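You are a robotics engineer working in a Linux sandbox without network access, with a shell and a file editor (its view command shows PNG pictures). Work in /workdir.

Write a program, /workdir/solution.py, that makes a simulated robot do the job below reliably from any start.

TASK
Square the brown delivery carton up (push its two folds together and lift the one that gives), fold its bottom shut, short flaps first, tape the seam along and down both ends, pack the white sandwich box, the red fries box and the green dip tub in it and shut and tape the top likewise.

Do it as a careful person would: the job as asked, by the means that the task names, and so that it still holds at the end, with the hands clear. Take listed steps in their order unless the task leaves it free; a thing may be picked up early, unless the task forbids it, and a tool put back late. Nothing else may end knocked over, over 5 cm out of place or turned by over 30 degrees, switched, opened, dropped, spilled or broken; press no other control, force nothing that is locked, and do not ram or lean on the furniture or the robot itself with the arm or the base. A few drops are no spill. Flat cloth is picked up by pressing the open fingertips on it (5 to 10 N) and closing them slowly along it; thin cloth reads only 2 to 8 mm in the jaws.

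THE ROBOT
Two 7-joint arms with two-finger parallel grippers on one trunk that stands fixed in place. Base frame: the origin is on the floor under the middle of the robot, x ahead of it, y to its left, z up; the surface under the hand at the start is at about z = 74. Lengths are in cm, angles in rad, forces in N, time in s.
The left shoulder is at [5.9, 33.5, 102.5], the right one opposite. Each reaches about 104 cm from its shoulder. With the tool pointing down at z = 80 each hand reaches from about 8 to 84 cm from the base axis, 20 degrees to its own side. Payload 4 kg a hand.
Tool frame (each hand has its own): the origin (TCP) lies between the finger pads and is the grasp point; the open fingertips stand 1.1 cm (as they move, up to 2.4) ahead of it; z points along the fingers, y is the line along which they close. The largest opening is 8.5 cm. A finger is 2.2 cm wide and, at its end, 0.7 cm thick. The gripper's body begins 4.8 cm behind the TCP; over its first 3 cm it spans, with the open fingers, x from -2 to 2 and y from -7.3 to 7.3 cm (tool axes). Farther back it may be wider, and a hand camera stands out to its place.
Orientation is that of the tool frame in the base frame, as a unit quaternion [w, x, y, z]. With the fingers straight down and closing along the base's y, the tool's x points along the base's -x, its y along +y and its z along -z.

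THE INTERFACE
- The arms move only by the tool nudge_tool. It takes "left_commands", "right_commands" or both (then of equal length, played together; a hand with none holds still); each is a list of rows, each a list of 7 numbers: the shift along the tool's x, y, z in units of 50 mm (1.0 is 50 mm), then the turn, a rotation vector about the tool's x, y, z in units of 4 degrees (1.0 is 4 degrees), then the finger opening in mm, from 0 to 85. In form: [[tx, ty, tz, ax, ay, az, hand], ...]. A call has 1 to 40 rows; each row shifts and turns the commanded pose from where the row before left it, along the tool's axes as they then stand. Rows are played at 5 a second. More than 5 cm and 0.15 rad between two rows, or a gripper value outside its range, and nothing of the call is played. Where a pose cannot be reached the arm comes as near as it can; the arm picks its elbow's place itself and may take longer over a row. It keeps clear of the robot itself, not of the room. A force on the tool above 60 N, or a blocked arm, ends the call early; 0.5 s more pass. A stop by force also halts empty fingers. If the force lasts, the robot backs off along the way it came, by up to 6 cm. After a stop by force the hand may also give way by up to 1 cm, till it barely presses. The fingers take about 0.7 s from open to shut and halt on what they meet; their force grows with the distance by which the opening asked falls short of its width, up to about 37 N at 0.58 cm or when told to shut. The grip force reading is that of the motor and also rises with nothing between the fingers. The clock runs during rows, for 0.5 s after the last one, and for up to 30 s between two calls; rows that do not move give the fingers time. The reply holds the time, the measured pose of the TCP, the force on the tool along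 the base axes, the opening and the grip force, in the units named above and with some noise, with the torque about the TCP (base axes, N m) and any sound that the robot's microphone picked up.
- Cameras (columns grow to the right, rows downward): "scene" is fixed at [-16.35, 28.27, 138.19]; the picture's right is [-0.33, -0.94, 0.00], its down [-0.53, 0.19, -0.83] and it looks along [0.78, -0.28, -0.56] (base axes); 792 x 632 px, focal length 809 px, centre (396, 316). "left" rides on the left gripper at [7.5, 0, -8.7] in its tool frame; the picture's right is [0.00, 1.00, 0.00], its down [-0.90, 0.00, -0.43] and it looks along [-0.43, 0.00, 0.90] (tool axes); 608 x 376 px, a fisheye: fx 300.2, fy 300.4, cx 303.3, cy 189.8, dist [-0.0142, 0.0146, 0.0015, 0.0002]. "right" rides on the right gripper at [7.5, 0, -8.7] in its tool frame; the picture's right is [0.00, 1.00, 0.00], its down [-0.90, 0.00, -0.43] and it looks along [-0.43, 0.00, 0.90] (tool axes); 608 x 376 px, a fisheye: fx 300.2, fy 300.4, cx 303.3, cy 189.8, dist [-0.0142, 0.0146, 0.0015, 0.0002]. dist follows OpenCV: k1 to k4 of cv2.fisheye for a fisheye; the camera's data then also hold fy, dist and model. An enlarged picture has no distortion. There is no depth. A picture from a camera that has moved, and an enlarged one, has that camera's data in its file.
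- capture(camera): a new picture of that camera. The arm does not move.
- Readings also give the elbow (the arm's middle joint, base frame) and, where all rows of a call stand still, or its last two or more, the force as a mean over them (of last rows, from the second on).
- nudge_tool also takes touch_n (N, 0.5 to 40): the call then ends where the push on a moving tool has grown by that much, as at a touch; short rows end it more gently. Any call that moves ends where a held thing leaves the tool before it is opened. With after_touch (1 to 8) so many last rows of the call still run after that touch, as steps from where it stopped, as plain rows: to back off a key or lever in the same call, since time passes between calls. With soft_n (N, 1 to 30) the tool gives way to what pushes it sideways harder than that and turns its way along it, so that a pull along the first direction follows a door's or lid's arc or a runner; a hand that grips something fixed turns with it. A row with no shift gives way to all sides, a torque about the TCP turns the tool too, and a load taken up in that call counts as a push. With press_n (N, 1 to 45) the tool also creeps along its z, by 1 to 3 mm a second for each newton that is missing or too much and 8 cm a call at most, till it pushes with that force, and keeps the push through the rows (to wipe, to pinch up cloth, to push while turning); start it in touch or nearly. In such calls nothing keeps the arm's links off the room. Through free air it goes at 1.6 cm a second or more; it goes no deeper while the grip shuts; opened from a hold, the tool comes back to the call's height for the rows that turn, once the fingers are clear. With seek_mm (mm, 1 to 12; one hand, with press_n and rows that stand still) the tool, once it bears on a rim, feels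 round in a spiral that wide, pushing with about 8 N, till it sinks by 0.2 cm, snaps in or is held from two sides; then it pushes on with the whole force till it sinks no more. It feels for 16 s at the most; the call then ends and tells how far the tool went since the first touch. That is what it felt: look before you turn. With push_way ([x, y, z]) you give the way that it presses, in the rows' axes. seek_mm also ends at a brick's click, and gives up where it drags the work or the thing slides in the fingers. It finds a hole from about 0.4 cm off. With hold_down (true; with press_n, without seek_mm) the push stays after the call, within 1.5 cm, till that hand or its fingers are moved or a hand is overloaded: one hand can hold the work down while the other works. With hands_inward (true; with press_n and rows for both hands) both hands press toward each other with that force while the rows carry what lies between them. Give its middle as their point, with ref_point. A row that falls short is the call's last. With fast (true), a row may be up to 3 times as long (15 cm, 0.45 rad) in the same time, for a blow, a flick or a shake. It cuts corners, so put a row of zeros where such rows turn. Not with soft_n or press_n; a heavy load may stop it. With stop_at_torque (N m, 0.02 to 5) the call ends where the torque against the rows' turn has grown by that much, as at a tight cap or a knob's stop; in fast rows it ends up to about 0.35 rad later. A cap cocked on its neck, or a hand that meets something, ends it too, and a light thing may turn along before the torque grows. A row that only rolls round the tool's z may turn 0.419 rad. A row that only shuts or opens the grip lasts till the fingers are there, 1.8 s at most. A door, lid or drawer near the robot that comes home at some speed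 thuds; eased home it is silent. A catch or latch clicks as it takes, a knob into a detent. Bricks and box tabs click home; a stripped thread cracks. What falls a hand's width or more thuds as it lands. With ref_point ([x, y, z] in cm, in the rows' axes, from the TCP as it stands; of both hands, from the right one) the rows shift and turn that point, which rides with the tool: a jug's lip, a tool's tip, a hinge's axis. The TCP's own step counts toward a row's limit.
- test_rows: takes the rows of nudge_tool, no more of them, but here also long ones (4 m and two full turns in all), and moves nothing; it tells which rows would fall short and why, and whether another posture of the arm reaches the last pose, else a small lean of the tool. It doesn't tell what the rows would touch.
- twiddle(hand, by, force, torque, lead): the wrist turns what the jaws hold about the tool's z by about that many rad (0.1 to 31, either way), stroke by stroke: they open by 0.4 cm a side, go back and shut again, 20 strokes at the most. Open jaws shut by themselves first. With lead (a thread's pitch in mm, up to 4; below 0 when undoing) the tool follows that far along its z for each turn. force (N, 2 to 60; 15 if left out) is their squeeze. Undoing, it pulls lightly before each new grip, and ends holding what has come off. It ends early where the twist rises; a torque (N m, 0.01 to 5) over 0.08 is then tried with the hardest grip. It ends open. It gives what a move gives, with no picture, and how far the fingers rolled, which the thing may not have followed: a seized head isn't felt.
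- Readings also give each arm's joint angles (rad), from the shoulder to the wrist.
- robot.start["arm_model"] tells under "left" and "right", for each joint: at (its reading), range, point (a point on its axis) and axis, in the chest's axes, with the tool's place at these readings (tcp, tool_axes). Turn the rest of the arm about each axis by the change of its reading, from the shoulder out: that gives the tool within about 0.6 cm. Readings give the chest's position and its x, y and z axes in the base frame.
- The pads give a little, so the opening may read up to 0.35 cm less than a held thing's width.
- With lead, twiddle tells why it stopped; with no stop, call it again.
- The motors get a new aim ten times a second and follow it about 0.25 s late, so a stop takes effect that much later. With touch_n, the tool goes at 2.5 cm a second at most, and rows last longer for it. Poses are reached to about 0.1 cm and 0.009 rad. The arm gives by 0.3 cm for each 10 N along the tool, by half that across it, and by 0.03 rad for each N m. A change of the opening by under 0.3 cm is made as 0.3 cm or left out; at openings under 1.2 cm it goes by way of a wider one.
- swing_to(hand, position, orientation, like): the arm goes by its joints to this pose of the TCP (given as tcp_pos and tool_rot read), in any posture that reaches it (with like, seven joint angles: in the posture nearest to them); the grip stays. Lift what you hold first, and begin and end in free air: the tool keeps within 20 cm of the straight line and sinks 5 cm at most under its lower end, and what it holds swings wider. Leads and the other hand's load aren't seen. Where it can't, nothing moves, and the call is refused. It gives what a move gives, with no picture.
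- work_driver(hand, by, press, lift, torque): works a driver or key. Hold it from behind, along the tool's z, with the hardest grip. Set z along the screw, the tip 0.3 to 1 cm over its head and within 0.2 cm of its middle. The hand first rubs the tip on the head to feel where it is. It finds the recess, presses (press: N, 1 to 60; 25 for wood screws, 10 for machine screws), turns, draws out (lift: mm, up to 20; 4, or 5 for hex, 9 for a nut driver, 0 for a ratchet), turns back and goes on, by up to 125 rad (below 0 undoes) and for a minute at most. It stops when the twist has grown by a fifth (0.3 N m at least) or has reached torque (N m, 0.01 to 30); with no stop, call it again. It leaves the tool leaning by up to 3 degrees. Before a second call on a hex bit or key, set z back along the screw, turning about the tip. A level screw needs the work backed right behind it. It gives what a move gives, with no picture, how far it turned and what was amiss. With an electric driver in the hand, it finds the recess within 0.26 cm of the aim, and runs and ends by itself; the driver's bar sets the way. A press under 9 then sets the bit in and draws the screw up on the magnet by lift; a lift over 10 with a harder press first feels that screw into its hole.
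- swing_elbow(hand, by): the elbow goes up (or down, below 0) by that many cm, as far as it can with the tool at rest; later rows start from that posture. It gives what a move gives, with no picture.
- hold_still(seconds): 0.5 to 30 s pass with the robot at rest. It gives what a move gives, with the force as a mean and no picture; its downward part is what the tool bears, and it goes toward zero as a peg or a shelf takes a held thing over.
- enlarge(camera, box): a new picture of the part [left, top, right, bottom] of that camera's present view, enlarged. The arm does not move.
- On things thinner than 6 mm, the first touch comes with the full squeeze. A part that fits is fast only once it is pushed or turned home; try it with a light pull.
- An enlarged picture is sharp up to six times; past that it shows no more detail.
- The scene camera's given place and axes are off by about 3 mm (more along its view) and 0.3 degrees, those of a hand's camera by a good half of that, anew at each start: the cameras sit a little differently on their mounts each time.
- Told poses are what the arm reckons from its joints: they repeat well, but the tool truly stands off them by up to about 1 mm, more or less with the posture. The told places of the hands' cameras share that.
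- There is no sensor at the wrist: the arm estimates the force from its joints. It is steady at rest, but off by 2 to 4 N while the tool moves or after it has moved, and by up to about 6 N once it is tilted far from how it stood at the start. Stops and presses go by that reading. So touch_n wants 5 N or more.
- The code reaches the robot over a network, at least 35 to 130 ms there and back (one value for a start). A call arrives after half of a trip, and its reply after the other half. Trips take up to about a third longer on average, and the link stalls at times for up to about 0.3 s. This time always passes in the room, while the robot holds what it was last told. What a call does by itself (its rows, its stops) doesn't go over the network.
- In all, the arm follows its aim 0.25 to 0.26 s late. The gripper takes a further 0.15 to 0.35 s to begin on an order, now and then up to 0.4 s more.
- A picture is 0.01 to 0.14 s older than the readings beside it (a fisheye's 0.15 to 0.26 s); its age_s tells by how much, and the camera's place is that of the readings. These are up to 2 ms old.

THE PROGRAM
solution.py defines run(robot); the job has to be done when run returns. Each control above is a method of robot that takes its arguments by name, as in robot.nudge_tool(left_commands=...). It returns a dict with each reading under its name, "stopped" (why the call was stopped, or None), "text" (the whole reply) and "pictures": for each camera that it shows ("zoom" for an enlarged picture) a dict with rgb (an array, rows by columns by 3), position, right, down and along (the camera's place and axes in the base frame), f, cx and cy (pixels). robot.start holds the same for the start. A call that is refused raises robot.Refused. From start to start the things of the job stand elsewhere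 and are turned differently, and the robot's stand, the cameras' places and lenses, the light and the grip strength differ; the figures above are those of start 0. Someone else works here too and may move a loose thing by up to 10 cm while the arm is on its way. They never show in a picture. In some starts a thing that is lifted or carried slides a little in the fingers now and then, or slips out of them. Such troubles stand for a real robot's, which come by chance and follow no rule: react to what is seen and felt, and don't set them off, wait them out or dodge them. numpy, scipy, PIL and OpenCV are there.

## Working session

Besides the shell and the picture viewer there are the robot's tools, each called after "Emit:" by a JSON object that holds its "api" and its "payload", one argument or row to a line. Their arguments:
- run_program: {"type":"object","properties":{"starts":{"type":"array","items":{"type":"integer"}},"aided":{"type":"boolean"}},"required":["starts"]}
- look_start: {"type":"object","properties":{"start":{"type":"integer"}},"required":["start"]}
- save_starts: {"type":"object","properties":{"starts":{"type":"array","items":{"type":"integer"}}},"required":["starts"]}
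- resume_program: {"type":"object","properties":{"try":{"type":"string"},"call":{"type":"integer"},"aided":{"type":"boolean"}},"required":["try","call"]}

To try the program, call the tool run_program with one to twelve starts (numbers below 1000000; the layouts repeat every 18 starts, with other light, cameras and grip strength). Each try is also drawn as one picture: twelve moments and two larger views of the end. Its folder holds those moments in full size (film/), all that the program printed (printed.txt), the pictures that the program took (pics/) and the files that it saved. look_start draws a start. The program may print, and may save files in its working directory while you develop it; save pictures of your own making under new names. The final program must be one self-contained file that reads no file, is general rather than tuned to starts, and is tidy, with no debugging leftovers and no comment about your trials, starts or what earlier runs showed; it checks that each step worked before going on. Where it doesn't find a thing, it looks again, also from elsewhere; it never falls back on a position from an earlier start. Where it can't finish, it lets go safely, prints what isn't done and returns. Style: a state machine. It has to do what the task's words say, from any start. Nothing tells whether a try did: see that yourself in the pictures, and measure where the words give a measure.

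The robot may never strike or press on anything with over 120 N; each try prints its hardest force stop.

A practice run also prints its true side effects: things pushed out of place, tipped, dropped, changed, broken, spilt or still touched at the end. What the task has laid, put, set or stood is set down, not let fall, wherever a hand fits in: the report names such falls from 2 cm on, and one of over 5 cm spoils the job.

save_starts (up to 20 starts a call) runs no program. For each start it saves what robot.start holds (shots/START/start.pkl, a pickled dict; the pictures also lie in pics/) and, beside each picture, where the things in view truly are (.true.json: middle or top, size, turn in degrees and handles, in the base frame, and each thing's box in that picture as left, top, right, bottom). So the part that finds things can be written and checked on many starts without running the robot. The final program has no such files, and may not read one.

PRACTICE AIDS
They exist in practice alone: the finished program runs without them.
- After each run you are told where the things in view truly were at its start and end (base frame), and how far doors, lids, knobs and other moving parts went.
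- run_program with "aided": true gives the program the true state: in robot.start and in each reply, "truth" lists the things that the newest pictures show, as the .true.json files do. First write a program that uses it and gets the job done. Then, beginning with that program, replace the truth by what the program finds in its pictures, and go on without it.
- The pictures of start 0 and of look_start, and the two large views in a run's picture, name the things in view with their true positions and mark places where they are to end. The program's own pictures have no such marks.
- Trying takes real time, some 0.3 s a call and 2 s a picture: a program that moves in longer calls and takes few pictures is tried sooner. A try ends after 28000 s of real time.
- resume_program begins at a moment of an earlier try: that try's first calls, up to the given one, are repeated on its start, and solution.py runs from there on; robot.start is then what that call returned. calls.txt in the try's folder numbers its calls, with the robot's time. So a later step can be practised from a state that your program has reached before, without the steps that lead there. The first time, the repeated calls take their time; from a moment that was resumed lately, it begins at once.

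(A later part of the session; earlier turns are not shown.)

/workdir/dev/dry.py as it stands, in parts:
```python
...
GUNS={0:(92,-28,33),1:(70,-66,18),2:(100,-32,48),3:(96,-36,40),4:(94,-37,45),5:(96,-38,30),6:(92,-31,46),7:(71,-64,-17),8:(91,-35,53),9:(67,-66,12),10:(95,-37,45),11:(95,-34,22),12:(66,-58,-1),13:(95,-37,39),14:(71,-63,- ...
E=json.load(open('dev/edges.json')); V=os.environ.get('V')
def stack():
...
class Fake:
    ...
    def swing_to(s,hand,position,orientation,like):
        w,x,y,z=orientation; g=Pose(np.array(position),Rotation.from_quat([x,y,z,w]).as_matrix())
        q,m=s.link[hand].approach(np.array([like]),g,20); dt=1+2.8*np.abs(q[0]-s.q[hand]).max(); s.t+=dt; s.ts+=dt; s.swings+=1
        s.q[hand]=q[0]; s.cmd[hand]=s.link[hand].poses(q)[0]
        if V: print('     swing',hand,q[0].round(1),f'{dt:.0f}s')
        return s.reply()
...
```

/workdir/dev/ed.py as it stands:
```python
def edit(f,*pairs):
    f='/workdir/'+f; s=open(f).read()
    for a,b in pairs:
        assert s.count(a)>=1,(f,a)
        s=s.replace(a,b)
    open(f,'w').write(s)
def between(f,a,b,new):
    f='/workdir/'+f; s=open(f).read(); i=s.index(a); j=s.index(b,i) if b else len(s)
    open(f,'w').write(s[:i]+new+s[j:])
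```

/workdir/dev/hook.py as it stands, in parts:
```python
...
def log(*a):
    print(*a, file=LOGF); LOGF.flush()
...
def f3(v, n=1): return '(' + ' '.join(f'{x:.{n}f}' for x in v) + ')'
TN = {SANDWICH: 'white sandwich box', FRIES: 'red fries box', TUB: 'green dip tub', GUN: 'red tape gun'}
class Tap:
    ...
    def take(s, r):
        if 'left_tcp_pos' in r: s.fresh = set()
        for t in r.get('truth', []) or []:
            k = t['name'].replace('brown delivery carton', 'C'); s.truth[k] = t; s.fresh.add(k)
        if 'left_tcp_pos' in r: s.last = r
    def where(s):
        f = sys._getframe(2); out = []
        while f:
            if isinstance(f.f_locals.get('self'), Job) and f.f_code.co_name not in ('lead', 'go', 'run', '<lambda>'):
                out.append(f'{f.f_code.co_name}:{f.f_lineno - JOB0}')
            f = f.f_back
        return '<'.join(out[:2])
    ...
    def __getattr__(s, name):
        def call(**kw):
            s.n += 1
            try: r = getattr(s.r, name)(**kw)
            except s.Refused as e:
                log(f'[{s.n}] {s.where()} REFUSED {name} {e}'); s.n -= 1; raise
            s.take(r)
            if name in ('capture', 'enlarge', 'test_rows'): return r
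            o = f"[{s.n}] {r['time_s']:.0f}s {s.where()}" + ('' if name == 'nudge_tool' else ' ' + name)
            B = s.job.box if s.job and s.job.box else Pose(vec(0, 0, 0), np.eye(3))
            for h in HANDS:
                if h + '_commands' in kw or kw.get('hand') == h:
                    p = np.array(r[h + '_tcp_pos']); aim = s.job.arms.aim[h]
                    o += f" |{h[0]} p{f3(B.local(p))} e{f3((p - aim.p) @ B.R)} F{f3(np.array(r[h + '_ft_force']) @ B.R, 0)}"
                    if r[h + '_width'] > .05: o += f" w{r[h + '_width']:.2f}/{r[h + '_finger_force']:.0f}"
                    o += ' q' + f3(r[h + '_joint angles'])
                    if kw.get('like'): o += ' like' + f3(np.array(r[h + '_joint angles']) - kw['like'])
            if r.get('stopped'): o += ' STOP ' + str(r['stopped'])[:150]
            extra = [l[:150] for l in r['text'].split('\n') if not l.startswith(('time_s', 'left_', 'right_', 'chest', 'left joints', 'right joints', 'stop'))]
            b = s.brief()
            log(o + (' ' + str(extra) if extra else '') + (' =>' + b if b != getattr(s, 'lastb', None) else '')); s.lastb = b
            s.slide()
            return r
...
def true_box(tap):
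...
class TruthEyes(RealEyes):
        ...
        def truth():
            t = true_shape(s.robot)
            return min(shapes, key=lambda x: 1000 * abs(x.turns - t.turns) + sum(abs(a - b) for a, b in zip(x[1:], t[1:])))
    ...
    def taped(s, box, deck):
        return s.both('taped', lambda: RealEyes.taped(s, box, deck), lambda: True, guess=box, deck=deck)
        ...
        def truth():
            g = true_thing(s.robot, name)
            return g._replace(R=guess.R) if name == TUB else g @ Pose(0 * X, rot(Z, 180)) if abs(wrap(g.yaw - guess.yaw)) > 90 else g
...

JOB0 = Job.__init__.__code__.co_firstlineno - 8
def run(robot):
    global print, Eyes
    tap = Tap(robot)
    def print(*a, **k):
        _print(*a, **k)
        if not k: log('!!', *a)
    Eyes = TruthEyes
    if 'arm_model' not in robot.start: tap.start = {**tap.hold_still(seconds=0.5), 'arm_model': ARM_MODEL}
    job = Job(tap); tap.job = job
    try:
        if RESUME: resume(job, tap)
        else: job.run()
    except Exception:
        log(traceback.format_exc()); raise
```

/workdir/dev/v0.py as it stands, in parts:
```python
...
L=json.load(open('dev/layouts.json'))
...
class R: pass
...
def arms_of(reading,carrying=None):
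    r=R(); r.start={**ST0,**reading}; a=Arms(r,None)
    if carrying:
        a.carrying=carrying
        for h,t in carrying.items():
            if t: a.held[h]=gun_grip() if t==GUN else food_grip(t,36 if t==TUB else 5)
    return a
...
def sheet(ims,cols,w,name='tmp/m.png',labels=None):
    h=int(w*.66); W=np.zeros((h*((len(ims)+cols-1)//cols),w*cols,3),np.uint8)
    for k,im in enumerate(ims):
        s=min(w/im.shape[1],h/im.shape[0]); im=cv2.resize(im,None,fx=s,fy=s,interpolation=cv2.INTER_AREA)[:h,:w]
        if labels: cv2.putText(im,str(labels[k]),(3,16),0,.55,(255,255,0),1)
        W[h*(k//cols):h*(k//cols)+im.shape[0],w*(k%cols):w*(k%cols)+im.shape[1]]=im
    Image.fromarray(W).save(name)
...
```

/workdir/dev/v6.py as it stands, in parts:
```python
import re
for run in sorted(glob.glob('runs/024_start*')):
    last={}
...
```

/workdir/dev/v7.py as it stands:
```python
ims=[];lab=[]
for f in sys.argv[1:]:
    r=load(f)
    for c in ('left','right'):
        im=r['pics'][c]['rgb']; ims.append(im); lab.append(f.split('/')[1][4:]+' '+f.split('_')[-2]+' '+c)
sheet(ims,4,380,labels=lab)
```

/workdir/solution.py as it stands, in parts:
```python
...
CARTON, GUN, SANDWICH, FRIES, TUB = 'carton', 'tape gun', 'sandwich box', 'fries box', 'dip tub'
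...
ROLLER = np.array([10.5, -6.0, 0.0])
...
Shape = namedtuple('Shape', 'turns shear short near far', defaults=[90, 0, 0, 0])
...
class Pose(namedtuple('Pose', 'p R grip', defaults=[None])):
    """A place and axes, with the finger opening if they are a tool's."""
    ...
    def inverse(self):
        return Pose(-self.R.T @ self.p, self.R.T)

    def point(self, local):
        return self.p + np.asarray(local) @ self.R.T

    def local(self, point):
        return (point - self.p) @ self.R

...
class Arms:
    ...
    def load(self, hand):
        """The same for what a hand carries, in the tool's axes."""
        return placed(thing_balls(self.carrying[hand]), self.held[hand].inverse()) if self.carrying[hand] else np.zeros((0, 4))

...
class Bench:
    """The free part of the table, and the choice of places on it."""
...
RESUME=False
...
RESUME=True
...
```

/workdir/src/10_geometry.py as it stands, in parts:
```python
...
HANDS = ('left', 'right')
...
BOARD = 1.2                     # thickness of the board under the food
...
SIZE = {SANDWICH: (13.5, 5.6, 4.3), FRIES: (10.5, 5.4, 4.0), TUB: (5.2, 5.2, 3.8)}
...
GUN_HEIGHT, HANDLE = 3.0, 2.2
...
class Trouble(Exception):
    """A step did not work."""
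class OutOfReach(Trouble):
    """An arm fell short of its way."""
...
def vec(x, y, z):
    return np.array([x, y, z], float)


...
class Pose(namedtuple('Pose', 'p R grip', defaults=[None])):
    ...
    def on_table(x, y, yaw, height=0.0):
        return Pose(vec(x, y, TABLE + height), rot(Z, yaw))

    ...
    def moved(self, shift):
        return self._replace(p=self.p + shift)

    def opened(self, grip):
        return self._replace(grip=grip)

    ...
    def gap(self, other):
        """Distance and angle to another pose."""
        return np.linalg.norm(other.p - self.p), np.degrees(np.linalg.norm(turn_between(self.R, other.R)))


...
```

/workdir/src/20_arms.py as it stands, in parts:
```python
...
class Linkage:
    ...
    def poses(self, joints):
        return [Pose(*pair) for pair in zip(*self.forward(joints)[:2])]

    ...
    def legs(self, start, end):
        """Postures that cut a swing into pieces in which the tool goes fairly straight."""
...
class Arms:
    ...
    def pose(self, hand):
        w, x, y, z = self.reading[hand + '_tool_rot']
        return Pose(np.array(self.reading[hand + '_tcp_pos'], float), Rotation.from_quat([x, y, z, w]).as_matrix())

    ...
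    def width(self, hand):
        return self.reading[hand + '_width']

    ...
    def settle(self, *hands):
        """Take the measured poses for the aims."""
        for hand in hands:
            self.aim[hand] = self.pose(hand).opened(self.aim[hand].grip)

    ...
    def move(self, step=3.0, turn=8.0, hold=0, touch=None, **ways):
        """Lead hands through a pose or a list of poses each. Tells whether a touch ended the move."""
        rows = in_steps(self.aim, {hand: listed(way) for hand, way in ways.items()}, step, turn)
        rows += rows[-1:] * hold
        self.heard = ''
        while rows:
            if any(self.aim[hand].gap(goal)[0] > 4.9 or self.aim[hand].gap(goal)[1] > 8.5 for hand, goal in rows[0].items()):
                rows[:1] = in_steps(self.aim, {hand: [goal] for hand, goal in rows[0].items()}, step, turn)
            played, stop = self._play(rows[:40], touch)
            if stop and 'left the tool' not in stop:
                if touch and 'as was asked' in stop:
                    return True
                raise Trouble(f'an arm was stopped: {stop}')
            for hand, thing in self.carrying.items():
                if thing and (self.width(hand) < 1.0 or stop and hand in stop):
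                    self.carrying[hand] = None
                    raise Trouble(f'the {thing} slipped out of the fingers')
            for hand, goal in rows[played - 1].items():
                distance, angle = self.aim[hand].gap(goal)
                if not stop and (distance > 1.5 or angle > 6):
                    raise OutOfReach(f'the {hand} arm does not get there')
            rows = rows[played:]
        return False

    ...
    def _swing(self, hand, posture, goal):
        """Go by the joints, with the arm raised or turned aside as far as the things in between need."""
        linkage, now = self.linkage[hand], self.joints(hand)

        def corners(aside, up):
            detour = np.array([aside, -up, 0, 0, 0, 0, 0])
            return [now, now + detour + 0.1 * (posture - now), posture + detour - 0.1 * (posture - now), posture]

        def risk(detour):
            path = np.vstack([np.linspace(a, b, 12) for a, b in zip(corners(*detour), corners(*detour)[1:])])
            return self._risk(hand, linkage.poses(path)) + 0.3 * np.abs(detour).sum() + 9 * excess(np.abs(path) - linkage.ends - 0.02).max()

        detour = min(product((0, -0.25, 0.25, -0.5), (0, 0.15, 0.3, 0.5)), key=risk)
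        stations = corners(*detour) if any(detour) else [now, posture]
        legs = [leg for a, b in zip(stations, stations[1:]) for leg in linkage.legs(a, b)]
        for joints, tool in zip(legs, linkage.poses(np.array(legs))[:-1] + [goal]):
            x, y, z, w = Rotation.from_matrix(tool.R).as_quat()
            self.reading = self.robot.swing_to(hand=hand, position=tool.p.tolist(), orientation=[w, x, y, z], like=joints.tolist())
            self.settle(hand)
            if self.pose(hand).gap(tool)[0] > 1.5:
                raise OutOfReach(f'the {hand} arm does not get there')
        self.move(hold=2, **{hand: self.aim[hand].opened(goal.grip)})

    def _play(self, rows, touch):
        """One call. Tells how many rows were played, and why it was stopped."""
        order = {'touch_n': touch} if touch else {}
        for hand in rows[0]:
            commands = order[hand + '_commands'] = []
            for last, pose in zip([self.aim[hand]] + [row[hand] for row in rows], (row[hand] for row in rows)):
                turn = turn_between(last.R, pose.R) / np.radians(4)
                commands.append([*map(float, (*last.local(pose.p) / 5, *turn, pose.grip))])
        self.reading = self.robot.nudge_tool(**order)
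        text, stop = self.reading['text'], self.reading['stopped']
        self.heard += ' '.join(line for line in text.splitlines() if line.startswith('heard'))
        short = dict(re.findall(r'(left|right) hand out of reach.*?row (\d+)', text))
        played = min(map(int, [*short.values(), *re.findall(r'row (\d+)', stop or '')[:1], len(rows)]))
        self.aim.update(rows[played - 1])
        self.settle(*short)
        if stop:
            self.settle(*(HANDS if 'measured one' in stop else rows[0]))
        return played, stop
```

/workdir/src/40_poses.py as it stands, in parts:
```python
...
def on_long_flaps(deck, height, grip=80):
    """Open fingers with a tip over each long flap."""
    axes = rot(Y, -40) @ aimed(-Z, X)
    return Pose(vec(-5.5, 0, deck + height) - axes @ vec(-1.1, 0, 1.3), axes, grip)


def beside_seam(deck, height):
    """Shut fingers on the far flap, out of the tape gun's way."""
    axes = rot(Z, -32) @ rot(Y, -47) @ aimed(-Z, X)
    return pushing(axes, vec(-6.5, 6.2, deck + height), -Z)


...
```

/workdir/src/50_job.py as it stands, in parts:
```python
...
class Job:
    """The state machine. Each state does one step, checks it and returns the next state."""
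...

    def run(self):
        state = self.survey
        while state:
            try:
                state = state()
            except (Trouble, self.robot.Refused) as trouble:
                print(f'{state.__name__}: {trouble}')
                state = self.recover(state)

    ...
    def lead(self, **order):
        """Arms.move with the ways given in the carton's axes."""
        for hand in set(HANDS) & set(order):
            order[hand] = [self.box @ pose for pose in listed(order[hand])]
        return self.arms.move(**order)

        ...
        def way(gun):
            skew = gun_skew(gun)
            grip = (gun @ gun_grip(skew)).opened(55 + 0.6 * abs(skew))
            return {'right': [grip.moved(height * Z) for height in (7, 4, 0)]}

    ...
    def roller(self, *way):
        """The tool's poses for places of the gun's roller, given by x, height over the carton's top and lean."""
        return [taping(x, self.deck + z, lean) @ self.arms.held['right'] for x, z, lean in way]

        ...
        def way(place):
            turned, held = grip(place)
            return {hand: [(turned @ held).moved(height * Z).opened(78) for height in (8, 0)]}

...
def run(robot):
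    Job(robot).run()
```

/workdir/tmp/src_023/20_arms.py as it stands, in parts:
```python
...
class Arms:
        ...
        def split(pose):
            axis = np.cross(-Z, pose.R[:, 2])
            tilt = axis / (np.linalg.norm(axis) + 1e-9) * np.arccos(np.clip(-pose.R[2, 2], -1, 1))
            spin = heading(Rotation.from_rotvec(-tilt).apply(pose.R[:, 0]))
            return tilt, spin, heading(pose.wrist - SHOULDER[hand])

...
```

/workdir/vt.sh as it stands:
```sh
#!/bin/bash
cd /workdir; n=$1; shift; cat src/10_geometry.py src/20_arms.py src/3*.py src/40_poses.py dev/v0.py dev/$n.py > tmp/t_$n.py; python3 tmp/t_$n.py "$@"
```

View /workdir/tmp/m.png

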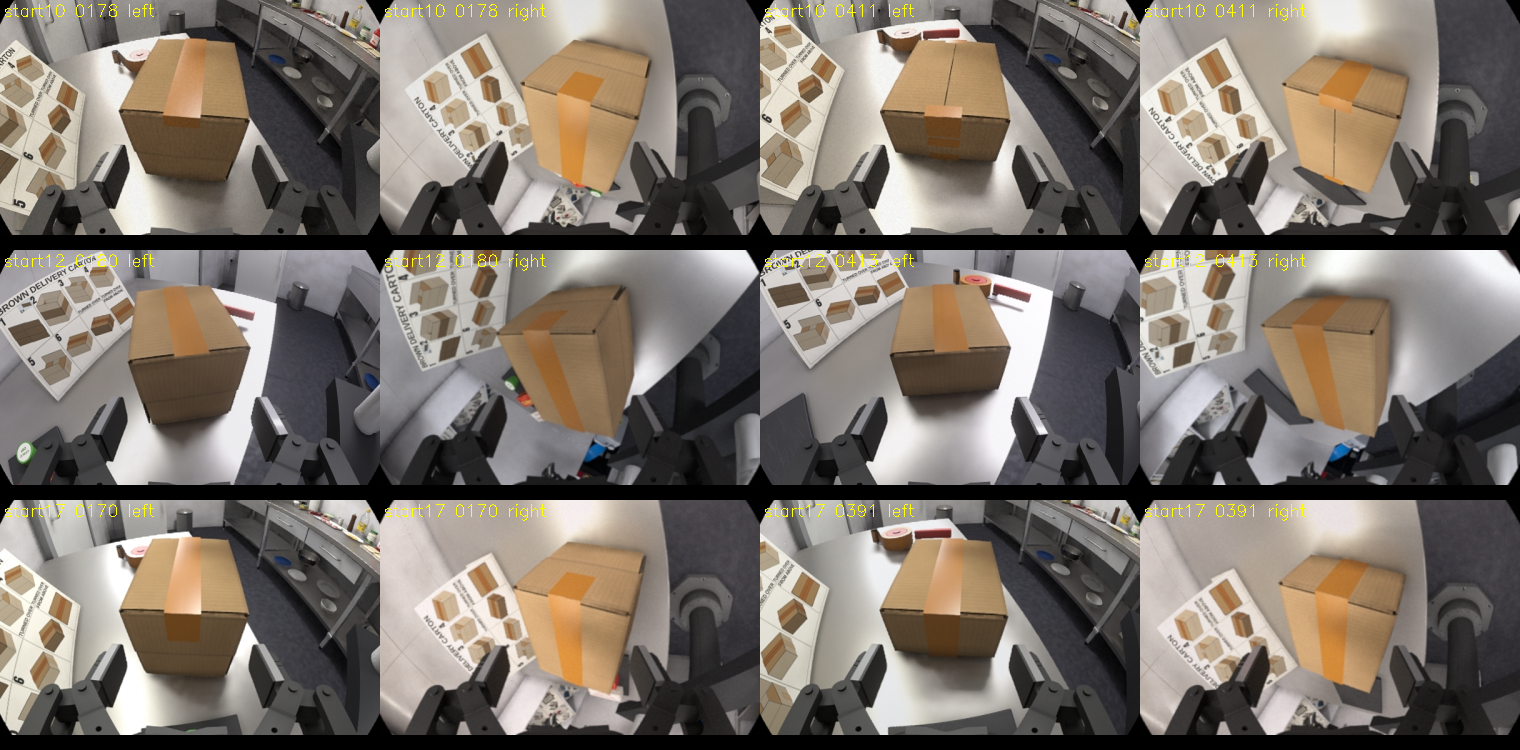

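```bash
cd /workdir && cat dev/ed.py
python3 - <<'P'
import sys; sys.path.insert(0,'dev')
from ed import *
edit('dev/hook.py',
("""                    if r[h + '_width'] > .05:""",
"""                    if s.job.arms.carrying[h] == GUN and s.where().split(':')[0] in ('press_roller', 'roll_on', 'stick_tape', 'cut_tape', 'tape'):
                        w, x, y, z = r[h + '_tool_rot']; G = Pose(p, Rotation.from_quat([x, y, z, w]).as_matrix()) @ s.job.arms.held[h].inverse()
                        o += f" ROL{f3(B.local(G.point(ROLLER)) - s.job.deck * Z, 2)} M{f3(np.array(r[h + '_moment']) @ B.R, 2)}"
                    if r[h + '_width'] > .05:"""),
("""JOB0 = Job""",'''def enc(v):
    if isinstance(v, Pose): return {'~P': [v.p.tolist(), v.R.tolist(), None if v.grip is None else float(v.grip)]}
    if isinstance(v, Shape): return {'~S': [float(x) if isinstance(x, float) else int(x) for x in v]}
    if isinstance(v, Bench): return {'~B': enc(vars(v))}
    if isinstance(v, set): return {'~s': list(v)}
    if isinstance(v, dict): return {k: enc(x) for k, x in v.items()}
    if isinstance(v, np.generic): return v.item()
    return v
def dec(v):
    if not isinstance(v, dict): return v
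    if '~P' in v: return Pose(np.array(v['~P'][0]), np.array(v['~P'][1]), v['~P'][2])
    if '~S' in v: return Shape(*v['~S'])
    if '~s' in v: return set(v['~s'])
    if '~B' in v:
        b = Bench.__new__(Bench); vars(b).update(dec(v['~B'])); return b
    return {k: dec(x) for k, x in v.items()}
STATES = {}
def logged(job, tap, name):
    real = getattr(Job, name)
    def state(self):
        if sys._getframe(1).f_code.co_name == 'run':
            STATES[tap.n] = dict(state=name, job=enc({k: v for k, v in vars(job).items() if k not in ('robot', 'arms', 'eyes', 'setbacks')}),
                                 arms=enc({k: getattr(job.arms, k) for k in ('aim', 'carrying', 'held')}), truth=tap.truth.copy())
            json.dump(STATES, open('states.json', 'w')); log(f'>> {name} at call {tap.n}')
            if name in STOP_AT: return None
        return real(self)
    state.__name__ = name
    setattr(Job, name, state)
def resume(job, tap, robot):
    st = RESUME[min(RESUME, key=lambda t: abs(t - robot.start['time_s']))]
    tap.truth = {**st['truth'], **tap.truth}
    vars(job).update(dec(st['job'])); vars(job.arms).update(dec(st['arms']))
    if 'experiment' in globals(): return experiment(job, tap)
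    job.run(getattr(job, st['state']))

JOB0 = Job'''),
("""        if RESUME: resume(job, tap)
""","""        for name in ('square', 'turn', 'fold_short', 'fold_long', 'fetch_gun', 'tape', 'return_gun', 'inspect', 'pack', 'finish'): logged(job, tap, name)
        if RESUME: resume(job, tap, robot)
"""),
("'lead', 'go', 'run', '<lambda>'","'lead', 'go', 'run', '<lambda>', 'state'"),
("JOB0 = Job.__init__","JOB0 = Job.__init__"))
edit('src/50_job.py',("""    def run(self):
        state = self.survey
        while state:""","""    def run(self, state):
        while state:"""),("""    Job(robot).run()""","""    job = Job(robot)
    job.run(job.survey)"""))
edit('dev/hook.py',("else: job.run()","else: job.run(job.survey)"))
P
grep -n "\.run()" dev/dry.py
cat > build.sh <<'E'
#!/bin/bash
# build.sh            -> final solution.py
# build.sh stub|log [extra.py] [025_start4:123 ...] [stop=inspect,pack] -> with dev hook (resumable at these state entries)
cd /workdir
python3 - "$@" <<'P'
import sys,glob,json,pickle
a=sys.argv[1:]
parts=[open(f).read().rstrip('\n') for f in sorted(glob.glob('src/*.py'))]
s='\n\n\n'.join(parts)+'\n'
if a:
    am=pickle.load(open('shots/0/start.pkl','rb'))['arm_model']; res={}
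    for x in a[1:]:
        if ':' in x:
            run,n=x.split(':'); T={l.split()[0]:float(l.split()[1]) for l in open(f'runs/{run}/calls.txt') if l[0].isdigit()}
            res[T[str(int(n)+1)] if len(sys.argv)<0 else T[n]]=json.load(open(f'runs/{run}/states.json'))[n]
    stop=[y for x in a if x.startswith('stop=') for y in x[5:].split(',')]
    s+=f"STUB={a[0]=='stub'}\nRESUME={res}\nSTOP_AT={stop}\nARM_MODEL={am}\n"+open('dev/hook.py').read()
    for f in a[1:]:
        if f.endswith('.py'): s+=open(f).read()
open('solution.py','w').write(s); compile(s,'solution.py','exec'); print(len(s.splitlines()),'lines')
P
E
sed -i 's/res\[T\[str(int(n)+1)\] if len(sys.argv)<0 else T\[n\]\]/res[T[n]]/' build.sh
head -3 runs/024_start12/calls.txt; grep -E "^(128|129|130) " runs/024_start12/calls.txt; grep -E "^\[(127|128|129|130|131)\]" runs/024_start12/log.txt | cut -c1-60; ls runs/024_start12 | grep -E "carton|gun" | tr '\n' ' '
```

```text
def edit(f,*pairs):
    f='/workdir/'+f; s=open(f).read()
    for a,b in pairs:
        assert s.count(a)>=1,(f,a)
        s=s.replace(a,b)
    open(f,'w').write(s)
def between(f,a,b,new):
    f='/workdir/'+f; s=open(f).read(); i=s.index(a); j=s.index(b,i) if b else len(s)
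    open(f,'w').write(s[:i]+new+s[j:])
81:    t0=time.time(); r=Fake(pickle.load(open(f'shots/{START}/start.pkl','rb'))); j=r.job=Job(r); print('==',START,end=' '); j.run()
1 0.1 s capture
2 0.5 s capture
3 0.7 s capture
128 276.6 s capture
129 277.0 s capture
130 278.7 s nudge_tool
[127] 277s close_in:84<find_carton:104 |l p(-5.6 0.0 32.7) e
[130] 279s tape:319 |l p(-5.5 -0.0 27.6) e(0.1 -0.1 -5.0) F(
[131] 281s tape:320 |l p(-5.3 0.1 21.7) e(0.2 0.1 -5.9) F(1 
look_0011_carton.pkl look_0040_carton.pkl look_0058_carton.pkl look_0078_carton.pkl look_0095_carton.pkl look_0113_gun.pkl look_0129_carton.pkl look_0174_gun.pkl look_0188_carton.pkl look_0201_carton.pkl look_0227_carton.pkl look_0265_carton.pkl look_0287_carton.pkl look_0298_carton.pkl look_0318_carton.pkl look_0335_carton.pkl look_0350_gun.pkl look_0365_carton.pkl look_0404_gun.pkl 
```

```bash
cd /workdir && sed -i 's/ j.run()/ j.run(j.survey)/' dev/dry.py && cat > dev/v8.py <<'E'
# synthetic states.json for run 024 at the tape looks
src=open('dev/hook.py').read(); exec(src[src.index('def enc('):src.index('def dec(')])
E=json.load(open('dev/edges.json'))
for run in sorted(glob.glob('runs/024_start*')):
    k=run.split('start')[1]; S={}
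    C=L[k]['brown delivery carton']; flat=Pose.on_table(*C['centre'][:2],C['yaw'])
    food={n:Pose.on_table(*L[k][TN[n]]['centre'][:2],L[k][TN[n]]['yaw'],BOARD) for n in SIZE}
    gun=None
    for f in sorted(glob.glob(run+'/look*.pkl')):
        r=pickle.load(open(f,'rb'))
        if r['kind']=='gun' and not gun:
            t=r['truth'][TN[GUN]]; gun=Pose.on_table(*t['centre'][:2], t['yaw'], GUN_HEIGHT) @ Pose(vec(3.65, .9, 0), np.eye(3))
        if r['kind']=='carton' and r['carrying']['right']==GUN:
            r=load(f); a=arms_of(r['reading']); a.aim['right']=a.aim['right'].opened(0); a.aim['left']=a.aim['left'].opened(80)
            t=r['shape'].turns
            S[r['n']]=dict(state='tape',truth=r['truth'],job=enc(dict(box=r['guess'],shape=r['shape'],bench=Bench(flat,flat.moved(-20*flat.R[:,1]),food),work=r['guess'],gun=gun,gun_home=gun,food=food if t==1 else {},taped=set() if t==1 else {1})),
                arms=enc(dict(aim=a.aim,carrying=r['carrying'],held=dict(zip(HANDS,r['held'])))))
    json.dump(S,open(run+'/states.json','w')); print(k,list(S))
E
./vt.sh v8
cat > dev/x2.py <<'E'

def experiment(self, tap):
    arms, deck = self.arms, self.deck
    self.box = true_box(tap)
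    def go(*way, step=0.5, hold=2, **k):
        self.lead(step=step, hold=hold, right=self.roller(*way), **k); log('      cmd', way[-1], arms.heard)
    self.lead(step=2, left=[on_long_flaps(deck, 12), on_long_flaps(deck, 7)])
    self.lead(step=1, left=on_long_flaps(deck, 0))
    self.lead(step=0.4, hold=3, left=on_long_flaps(deck, -2.2))
    go((19, -4.8, -32), (14.6, -4.8, -32), step=1.5)
    for x in (14.2, 13.8, 13.5, 13.2, 12.9, 12.6): go((x, -4.8, -32))
    go((12.6, -2.5, -32)); go((12.6, -0.2, -32))
    go((14, 0.2, -25), (14, 2.4, -10), (11.6, 2.4, 8), turn=5)
    for z in (2.0, 1.7, 1.5, 1.3, 1.1, 0.9, 0.75): go((11.6, z, 8))
    go((7, .8, 8), step=.8); go((3, .8, 8), step=.8)
    self.lead(step=0.7, left=on_long_flaps(deck, 2, 85))
    self.lead(left=[on_long_flaps(deck, 3, 0).moved(-3 * X), beside_seam(deck, 3)])
    self.lead(step=0.5, hold=3, left=[beside_seam(deck, 0), beside_seam(deck, -1.5)])
    go((-1, .8, 12), step=.8); go((-6, .8, 20), step=.8); go((-12.2, .8, 28), step=.8)
    go((-12.6, 2, 30), (-14.6, 1.8, 40), (-14.8, -0.8, 58), turn=5)
    for x in (14.2, 13.8, 13.5, 13.2, 12.9, 12.6): go((-x, -0.8, 58))
    go((-12.6, -3, 58)); go((-12.6, -4.9, 58))
    for lean in (50, 46, 42, 38, 34, 30):
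        go((-12.6, -4.9, lean), turn=2)
        if 'snap' in arms.heard: break
    go((-16.5, -4.9, lean)); go((-17, 4, 24), (20, 5, 0), step=3)
    self.lead(step=1, left=beside_seam(deck, 4))
    self.shape = Shape(self.shape.turns, short=90, near=90, far=90)
    self.lead(left=beside_seam(deck, 8).moved(-10 * X))
    self.taped.add(self.shape.turns); self.run(self.return_gun)
E
python3 - <<'P'
import sys; sys.path.insert(0,'/workdir/dev')
from ed import *
edit('dev/hook.py',("in ('press_roller', 'roll_on', 'stick_tape', 'cut_tape', 'tape')","in ('press_roller', 'roll_on', 'stick_tape', 'cut_tape', 'tape', '')"))
between('src/20_arms.py',"""        legs = [leg for a, b in zip(stations""","""    def _play(""",'''        legs = [leg for a, b in zip(stations, stations[1:]) for leg in linkage.legs(a, b)]
        for joints, tool in zip(legs, linkage.poses(np.array(legs))[:-1] + [goal]):
            self._leg(hand, joints, tool)
        self.move(hold=2, **{hand: self.aim[hand].opened(goal.grip)})

    def _leg(self, hand, joints, tool):
        """One swing, in halves if the robot finds no way."""
        x, y, z, w = Rotation.from_matrix(tool.R).as_quat()
        try:
            self.reading = self.robot.swing_to(hand=hand, position=tool.p.tolist(), orientation=[w, x, y, z], like=joints.tolist())
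        except self.robot.Refused:
            middle = (self.joints(hand) + joints) / 2
            if np.abs(middle - joints).max() < 0.1:
                raise
            self._leg(hand, middle, self.linkage[hand].poses(middle[None])[0])
            self._leg(hand, joints, tool)
            return
        self.settle(hand)
        self._check_loads(self.reading['stopped'])
        if self.pose(hand).gap(tool)[0] > 1.5:
            raise OutOfReach(f'the {hand} arm does not get there')

    def _check_loads(self, stop):
        for hand, thing in self.carrying.items():
            if thing and (self.width(hand) < 1.0 or stop and 'left the tool' in stop and hand in stop):
                self.carrying[hand] = None
                raise Trouble(f'the {thing} slipped out of the fingers')

''')
edit('src/20_arms.py',("""            for hand, thing in self.carrying.items():
                if thing and (self.width(hand) < 1.0 or stop and hand in stop):
                    self.carrying[hand] = None
                    raise Trouble(f'the {thing} slipped out of the fingers')
""","""            self._check_loads(stop)
"""))
P
./build.sh stub dev/x2.py 024_start12:129 024_start10:361 stop=turn,finish
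```

```text
1 [113, 378]
10 [133, 366]
12 [129, 365]
15 [113]
17 [127, 343]
2 []
4 [110]
5 [116, 337]
7 [127]Traceback (most recent call last):
  File "<stdin>", line 10, in <module>
KeyError: '361'
```

```bash
cd /workdir && ./build.sh stub dev/x2.py 024_start12:129 024_start10:366 stop=turn,finish
```

```text
1735 lines
```

Emit:
{"api": "resume_program", "payload": {
  "try": "024_start12",
  "call": 129,
  "aided": true
}}

```text
start 12: the program ran to its end; ended at 406 s after 64 calls; force stops 0; side effects: none; picture: runs/026_start12/film.png
truly, at the start (base frame, cm): brown delivery carton middle [58.5, -17.5, 74.2], turned -90.0 degrees; white sandwich box middle [61.9, 16.9, 77.3], turned 70.0 degrees; brown delivery carton inside top [54.0, -17.5, 82.8], turned -90.0 degrees; red fries box middle [70.8, 13.4, 77.2], turned 65.0 degrees; green dip tub middle [79.1, 10.1, 77.1], turned 68.0 degrees; brown delivery carton back bottom flap middle [49.1, -34.5, 75.2], turned to 0.0 degrees (shut 90.0, open 0.0); brown delivery carton right bottom flap middle [49.5, -38.0, 74.5], turned to -0.0 degrees (shut 90.0, open 0.0); brown delivery carton back wall middle [58.5, -34.5, 75.2], turned to 178.0 degrees (shut 90.0, open 0.0); brown delivery carton front bottom flap middle [49.1, -17.5, 74.2], turned to 0.0 degrees (shut 90.0, open 0.0); brown delivery carton right wall middle [58.5, -38.0, 74.5], turned to 2.0 degrees (shut 90.0, open 0.0); brown delivery carton left bottom flap middle [49.5, -14.0, 74.9], turned to 0.0 degrees (shut 90.0, open 0.0); black order board middle [70.3, 13.6, 74.6], turned 68.0 degrees; brown delivery carton left wall middle [58.5, -14.0, 74.9], turned to 2.0 degrees (shut 90.0, open 0.0); brown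 delivery carton back top flap middle [67.9, -34.5, 75.2], turned to 0.0 degrees (shut 90.0, open 0.0); brown delivery carton right top flap middle [67.5, -38.0, 74.5], turned to -0.0 degrees (shut 90.0, open 0.0); brown delivery carton front top flap middle [67.9, -17.5, 74.2], turned to 0.0 degrees (shut 90.0, open 0.0)
truly, at the end (base frame, cm): brown delivery carton middle [48.7, -28.8, 87.6], turned -71.0 degrees; white sandwich box middle [62.7, 17.5, 77.3], turned 70.0 degrees; brown delivery carton inside top [56.9, -25.9, 92.1], turned -71.0 degrees; red fries box middle [70.8, 13.4, 77.2], turned 65.0 degrees; green dip tub middle [79.1, 10.1, 77.1], turned 68.0 degrees; brown delivery carton left wall middle [52.9, -14.5, 87.6], turned to 89.6 degrees (shut 90.0, open 0.0); brown delivery carton right bottom flap middle [59.6, -33.4, 92.3], turned to 90.0 degrees (shut 90.0, open 0.0); brown delivery carton left bottom flap middle [54.3, -18.6, 92.3], turned to 90.0 degrees (shut 90.0, open 0.0); brown delivery carton right wall middle [61.0, -37.5, 87.6], turned to 89.6 degrees (shut 90.0, open 0.0); brown delivery carton front bottom flap middle [52.8, -27.4, 92.7], turned to 90.2 degrees (shut 90.0, open 0.0); brown delivery carton back bottom flap middle [61.1, -24.6, 92.7], turned to 90.3 degrees (shut 90.0, open 0.0); brown delivery carton left top flap middle [52.9, -14.5, 78.7], turned to -0.0 degrees (shut 90.0, open 0.0); brown delivery carton right top flap middle [61.0, -37.5, 78.7], turned to -0.0 degrees (shut 90.0, open 0.0); brown delivery carton back wall middle [65.1, -23.1, 87.6], turned to 90.4 degrees (shut 90.0, open 0.0); brown delivery carton front top flap middle [48.7, -28.8, 78.3], turned to -0.4 degrees (shut 90.0, open 0.0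); red tape gun middle [62.7, -59.2, 76.9], turned 0.0 degrees
truly, parts that move: brown delivery carton back bottom flap turns from 90 (shut) to 0 (open) degrees: 0 at the start, 0 to 90.3 on the way, 90.3 at the end; brown delivery carton right bottom flap turns from 90 (shut) to 0 (open) degrees: -0 at the start, -0 to 128.6 on the way, 90 at the end; brown delivery carton back wall turns from 90 (shut) to 0 (open) degrees: 178 at the start, 45 to 178 on the way, 90.4 at the end; brown delivery carton front bottom flap turns from 90 (shut) to 0 (open) degrees: 0 at the start, -0.1 to 90.3 on the way, 90.2 at the end; brown delivery carton right wall turns from 90 (shut) to 0 (open) degrees: 2 at the start, 2 to 135 on the way, 89.6 at the end; brown delivery carton left bottom flap turns from 90 (shut) to 0 (open) degrees: 0 at the start, 0 to 128.6 on the way, 90 at the end; brown delivery carton left wall turns from 90 (shut) to 0 (open) degrees: 2 at the start, 2 to 135 on the way, 89.6 at the end; brown delivery carton back top flap turns from 90 (shut) to 0 (open) degrees: 0 at the start, -0.2 to 2.1 on the way, 1.5 at the end
```

```bash
cd /workdir; cat > tl.sh <<'E'
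#!/bin/bash
# tape log: one line per call with the roller
grep -v "^>>" runs/$1/log.txt | sed -E 's/^\[[0-9]+\] [0-9]+s //; s/ q\([^)]*\)//; s/ p\([^)]*\)//; s/=>.* d\(/ d(/; s/ t90//; s/heard: //; s/<tape:[0-9]*//' | awk '/cmd/{print prev, "<<", $0; prev=""; next} {if(prev!="")print prev; prev=$0}' | sed 's/  */ /g' | cut -c1-${W:-200}
E
chmod +x tl.sh; ./tl.sh 026_start12 | sed -n 4,52p
```

```text
experiment:732 |r e(-2.3 -0.1 -9.1) F(-2 -1 -5) w2.21/24 d(-0.0 0.0) 0 in(-3.9 1.8 4.1) << cmd (14.6, -4.8, -32) 
experiment:733 |r e(-0.4 -0.0 -0.0) F(-2 -1 -5) w2.21/24 << cmd (14.2, -4.8, -32) 
experiment:733 |r e(-0.4 -0.0 0.0) F(-2 -1 -6) w2.21/24 d(-0.0 0.0) 0 in(-4.0 1.7 4.1) << cmd (13.8, -4.8, -32) 
experiment:733 |r e(-0.2 -0.1 -0.0) F(0 -1 -5) w2.21/24 d(-0.0 0.0) 0 in(-4.0 1.8 4.1) << cmd (13.5, -4.8, -32) 
experiment:733 |r e(-0.0 -0.1 0.0) F(2 -1 -4) w2.21/24 d(-0.0 0.0) 0 in(-4.0 1.8 4.2) << cmd (13.2, -4.8, -32) 
experiment:733 |r e(0.1 -0.1 0.1) F(4 -1 -4) w2.21/24 ['rip'] << cmd (12.9, -4.8, -32) rip
experiment:733 |r e(0.2 -0.2 0.1) F(5 -1 -2) w2.21/24 d(-0.0 0.0) 0 in(-3.9 1.8 4.2) << cmd (12.6, -4.8, -32) 
experiment:734 |r e(0.5 -0.2 2.3) F(2 -2 -4) w2.21/24 ['rip'] d(-0.0 0.0) 0 in(-4.0 1.8 4.1) << cmd (12.6, -2.5, -32) rip
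experiment:734 |r e(0.6 -0.2 2.3) F(3 -2 -4) w2.21/24 ['rip'] d(-0.0 0.0) 0 in(-4.0 1.8 4.2) << cmd (12.6, -0.2, -32) rip
experiment:735 |r e(-13.6 -0.1 7.7) F(-4 -1 -3) w2.21/24 << cmd (11.6, 2.4, 8) 
experiment:736 |r e(0.1 -0.1 -0.3) F(-4 -1 -3) w2.21/24 d(-0.0 0.0) 0 in(-4.0 1.7 4.2) << cmd (11.6, 2.0, 8) 
experiment:736 |r e(0.1 -0.1 -0.2) F(-4 -2 -3) w2.21/23 d(-0.0 0.0) 0 in(-4.0 1.7 4.1) << cmd (11.6, 1.7, 8) 
experiment:736 |r e(0.1 -0.2 -0.1) F(-3 -2 -2) w2.21/24 d(-0.0 0.0) 0 in(-4.0 1.8 4.1) << cmd (11.6, 1.5, 8) 
experiment:736 |r e(0.1 -0.1 -0.1) F(-3 -2 -3) w2.21/24 << cmd (11.6, 1.3, 8) 
experiment:736 |r e(0.1 -0.1 -0.0) F(-2 -2 -1) w2.21/24 d(-0.0 0.0) 0 in(-3.9 1.7 4.1) << cmd (11.6, 1.1, 8) 
experiment:736 |r e(0.1 -0.2 0.2) F(-2 -2 4) w2.21/24 ['rip'] d(-0.0 0.0) 0 in(-4.0 1.7 4.2) << cmd (11.6, 0.9, 8) rip
experiment:736 |r e(0.1 -0.1 0.4) F(-2 -2 5) w2.21/24 << cmd (11.6, 0.75, 8) 
experiment:737 |r e(-4.3 -0.2 0.5) F(-2 -2 4) w2.21/24 ['rip'] d(-0.0 0.0) 0 in(-4.0 1.7 4.1) << cmd (7, 0.8, 8) rip
experiment:737 |r e(-3.8 -0.2 0.4) F(-4 -1 5) w2.21/24 ['rip'] d(-0.0 0.0) 0 in(-4.0 1.8 4.1) << cmd (3, 0.8, 8) rip
experiment:738 |l e(-0.0 -0.0 4.3) F(-1 -1 -1) w8.51/0 d(-0.0 0.0) 0 in(-3.9 1.8 4.2)
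experiment:739 |l e(-1.9 6.7 1.7) F(1 -2 -0)
experiment:740 |l e(-0.1 0.2 -3.0) F(-3 -5 19) d(-0.0 0.2) 0 in(-3.9 1.7 4.2)
experiment:741 |r e(-5.2 -0.2 0.4) F(-2 -1 5) w2.21/24 ['rip'] d(-0.0 0.2) 0 in(-4.0 1.8 4.2) << cmd (-1, 0.8, 12) rip
experiment:741 |r e(-7.6 -0.3 0.1) F(0 -2 4) w2.21/24 ['rip'] d(-0.0 0.2) 0 in(-3.9 1.8 4.2) << cmd (-6, 0.8, 20) rip
experiment:741 |r e(-9.0 -0.3 -0.6) F(-5 -3 -0) w2.21/23 ['rip, rip'] d(-0.0 0.2) 0 in(-4.0 1.7 4.1) << cmd (-12.2, 0.8, 28) rip, rip
experiment:742 |r e(-11.2 -0.3 -7.3) F(-4 -2 -4) w2.21/24 d(-0.0 0.2) 0 in(-4.0 1.7 4.2) << cmd (-14.8, -0.8, 58) 
experiment:743 |r e(0.7 -0.3 0.2) F(-3 -1 -3) w2.21/24 << cmd (-14.2, -0.8, 58) 
experiment:743 |r e(0.4 -0.2 0.1) F(-3 -3 -4) w2.21/24 d(-0.0 0.2) 0 in(-4.0 1.8 4.1) << cmd (-13.8, -0.8, 58) 
experiment:743 |r e(0.3 -0.3 0.1) F(-5 -3 -4) w2.21/24 << cmd (-13.5, -0.8, 58) 
experiment:743 |r e(0.2 -0.3 0.2) F(-7 -3 -4) w2.21/24 ['rip'] d(-0.0 0.2) 0 in(-4.0 1.7 4.1) << cmd (-13.2, -0.8, 58) rip
experiment:743 |r e(0.1 -0.3 0.2) F(-7 -3 -4) w2.21/24 d(0.1 0.2) 0 in(-4.1 1.7 4.1) << cmd (-12.9, -0.8, 58) 
experiment:743 |r e(0.1 -0.3 0.2) F(-9 -3 -3) w2.24/24 << cmd (-12.6, -0.8, 58) 
experiment:744 |r e(-0.3 -0.3 -2.0) F(-7 -2 -5) w2.24/24 ['rip'] d(0.2 0.2) 0 in(-4.1 1.6 4.1) << cmd (-12.6, -3, 58) rip
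experiment:744 |r e(-0.3 -0.3 -1.6) F(-8 -2 -4) w2.24/24 ['rip'] << cmd (-12.6, -4.9, 58) rip
experiment:746 |r e(1.8 -0.3 2.1) F(-9 -1 -4) w2.24/24 << cmd (-12.6, -4.9, 50) 
experiment:746 |r e(0.9 -0.3 1.0) F(-5 -2 -6) w2.24/23 d(0.2 0.2) 0 in(-4.1 1.6 4.2) << cmd (-12.6, -4.9, 46) 
experiment:746 |r e(1.0 -0.4 1.0) F(-8 -3 -4) w2.24/24 ['snap'] d(0.2 0.2) 0 in(-4.1 1.6 4.1) << cmd (-12.6, -4.9, 42) snap
experiment:748 |r e(-3.8 -0.3 0.1) F(-2 -1 -4) w2.24/24 d(0.2 0.2) 0 in(-4.1 1.7 4.1) << cmd (-16.5, -4.9, 42) 
experiment:748 |r e(50.7 -0.1 12.9) F(-2 -2 -3) w2.21/24 d(0.2 0.2) 0 in(-4.1 1.8 4.1) << cmd (20, 5, 0) 
experiment:749 |l e(-0.1 0.0 5.6) F(1 -1 1) d(0.1 0.2) 0 in(-4.1 1.7 4.1)
experiment:751 |l e(-10.1 -0.0 4.1) F(2 -1 0)
return_gun:372<experiment:752 swing_to |r e(-1.3 -0.9 6.1) F(-1 -2 -4) w2.21/24 like(0.0 -0.0 0.0 0.0 -0.0 -0.0 0.0) d(0.1 0.2) 0 in(-4.1 1.8 4.1)
[47] return_gun:372<experiment:752 REFUSED swing_to it found no way there; nothing moved
return_gun:372<experiment:752 swing_to |r e(6.1 0.4 -10.2) F(-2 -2 -5) w2.21/24 like(0.0 -0.0 0.0 0.0 -0.0 0.0 0.0) d(0.1 0.2) 0 in(-4.0 1.7 4.1)
return_gun:372<experiment:752 swing_to |r e(6.0 -7.1 -14.1) F(-5 -3 -3) w2.21/23 like(0.0 -0.0 0.0 0.0 -0.0 0.0 0.0) d(0.1 0.2) 0 in(-4.0 1.8 4.1)
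return_gun:372<experiment:752 swing_to |r e(-1.0 -3.7 -12.5) F(-4 -1 -1) w2.21/24 like(-0.0 -0.0 -0.0 -0.0 0.0 -0.0 -0.0) d(0.1 0.2) 0 in(-4.0 1.7 4.1)
return_gun:372<experiment:752 |r e(-0.0 -0.0 -0.0) F(-4 -1 -1) w2.21/24 d(0.1 0.2) 0 in(-4.0 1.8 4.1)
return_gun:373<experiment:752 |r e(0.1 0.1 -8.0) F(-3 -2 -3) w2.21/24 d(0.1 0.2) 0 in(-4.1 1.7 4.1)
return_gun:374<experiment:752 |r e(0.0 0.1 -1.9) F(-4 -3 -4) w2.21/24 d(0.1 0.2) 0 in(-4.0 1.7 4.1)
```

```bash
cd /workdir && sed -i "s/sheet(ims,4,380/sheet(ims,4 if len(ims)>2 else 2,380 if len(ims)>2 else 600/" dev/v7.py; ./vt.sh v7 runs/026_start12/look*taped.pkl
```

```text
(no output)
```

View /workdir/tmp/m.png

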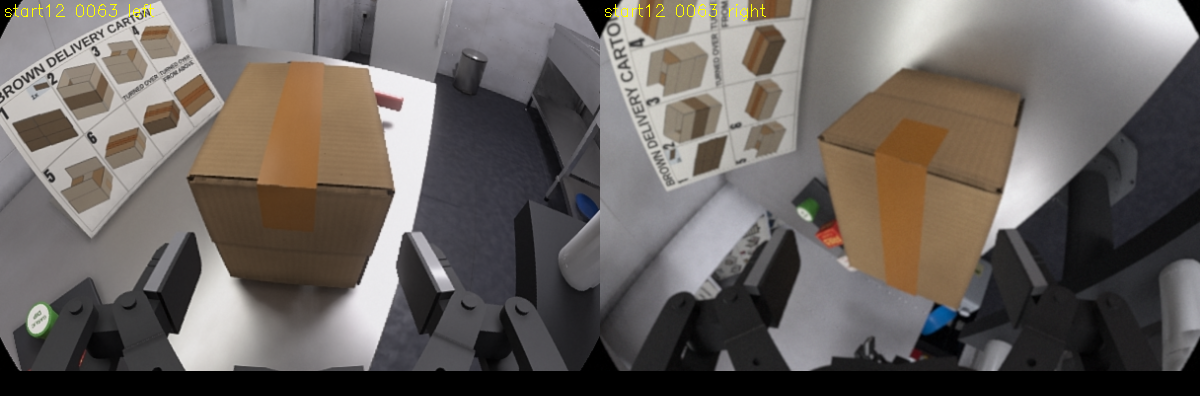

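```bash
cd /workdir && cat > dev/v9.py <<'E'
ims=[];lab=[]
for f in sorted(glob.glob('runs/024_start10/look*hand.pkl'))+sorted(glob.glob('runs/024_start12/look*hand.pkl'))[:3]:
    r=load(f)
    for c,p in r['pics'].items(): ims.append(p['rgb']); lab.append(f.split('/')[1][4:]+' '+f.split('_')[-2]+' '+str(r['inhand'].round(1)))
sheet(ims,4,380,labels=lab)
E
./vt.sh v9; for s in 1 4 5 7 10 12 15 17; do echo -n "$s: "; grep -o " in([^)]*)" runs/024_start$s/log.txt | awk '{gsub(/[in()]/,""); k=sprintf("%.1f %.1f %.1f",$1,$2,$3); d=($1-a)^2+($2-b)^2+($3-c)^2; if(d>0.07){printf "(%s) ",k; a=$1;b=$2;c=$3}}'; echo; done
```

```text
1: (-3.8 1.7 4.2) (-0.7 0.1 1.3) (1.1 0.0 1.5) (-0.5 0.1 1.1) (1.2 0.0 1.3) (-0.4 -0.0 1.0) (-3.8 1.8 4.1) 
4: (-3.8 1.7 4.1) (1.1 0.0 1.5) (-0.7 0.0 0.9) 
5: (-3.9 1.8 4.1) (-3.7 1.6 4.1) (-3.9 1.8 4.0) (1.1 -0.0 1.5) (-0.6 -0.1 0.9) (-3.9 1.8 4.2) (-3.8 1.6 4.0) 
7: (-4.0 1.7 4.1) (-3.8 1.7 3.8) 
10: (-3.7 1.8 4.1) (-3.2 1.7 4.0) (-3.5 1.7 4.1) (-0.4 -0.1 1.3) (1.2 -0.0 1.3) (-0.8 0.0 0.9) (-3.9 1.8 4.1) (1.4 -2.6 11.8) (-3.6 1.7 4.0) (-3.3 1.7 4.0) (-3.6 1.7 4.1) 
12: (-3.9 1.7 4.1) (-3.1 3.0 3.5) (-5.1 1.7 2.8) (-4.7 1.7 3.9) (-0.5 -0.0 1.3) (1.3 -0.1 1.3) (-0.6 0.1 0.9) (-3.9 1.7 4.2) (-3.1 3.0 3.8) (-2.9 3.1 3.6) (-4.7 1.7 2.7) (-4.3 1.7 3.9) 
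15: (-3.9 1.7 4.1) (-3.3 3.0 3.5) (-3.1 3.2 3.4) (-4.9 1.6 2.2) 
17: (-3.9 1.8 4.2) (15.5 2.4 -3.0) (0.9 1.9 8.9) (-3.9 1.9 4.1) (-3.9 1.6 4.1) (1.2 -0.1 1.5) (-0.6 -0.1 0.9) (-0.8 0.1 1.0) (-4.0 1.8 4.1) (-3.9 1.7 4.5) (-4.0 1.5 4.3) (-3.4 1.8 4.8) (-3.6 1.8 4.6) 
```

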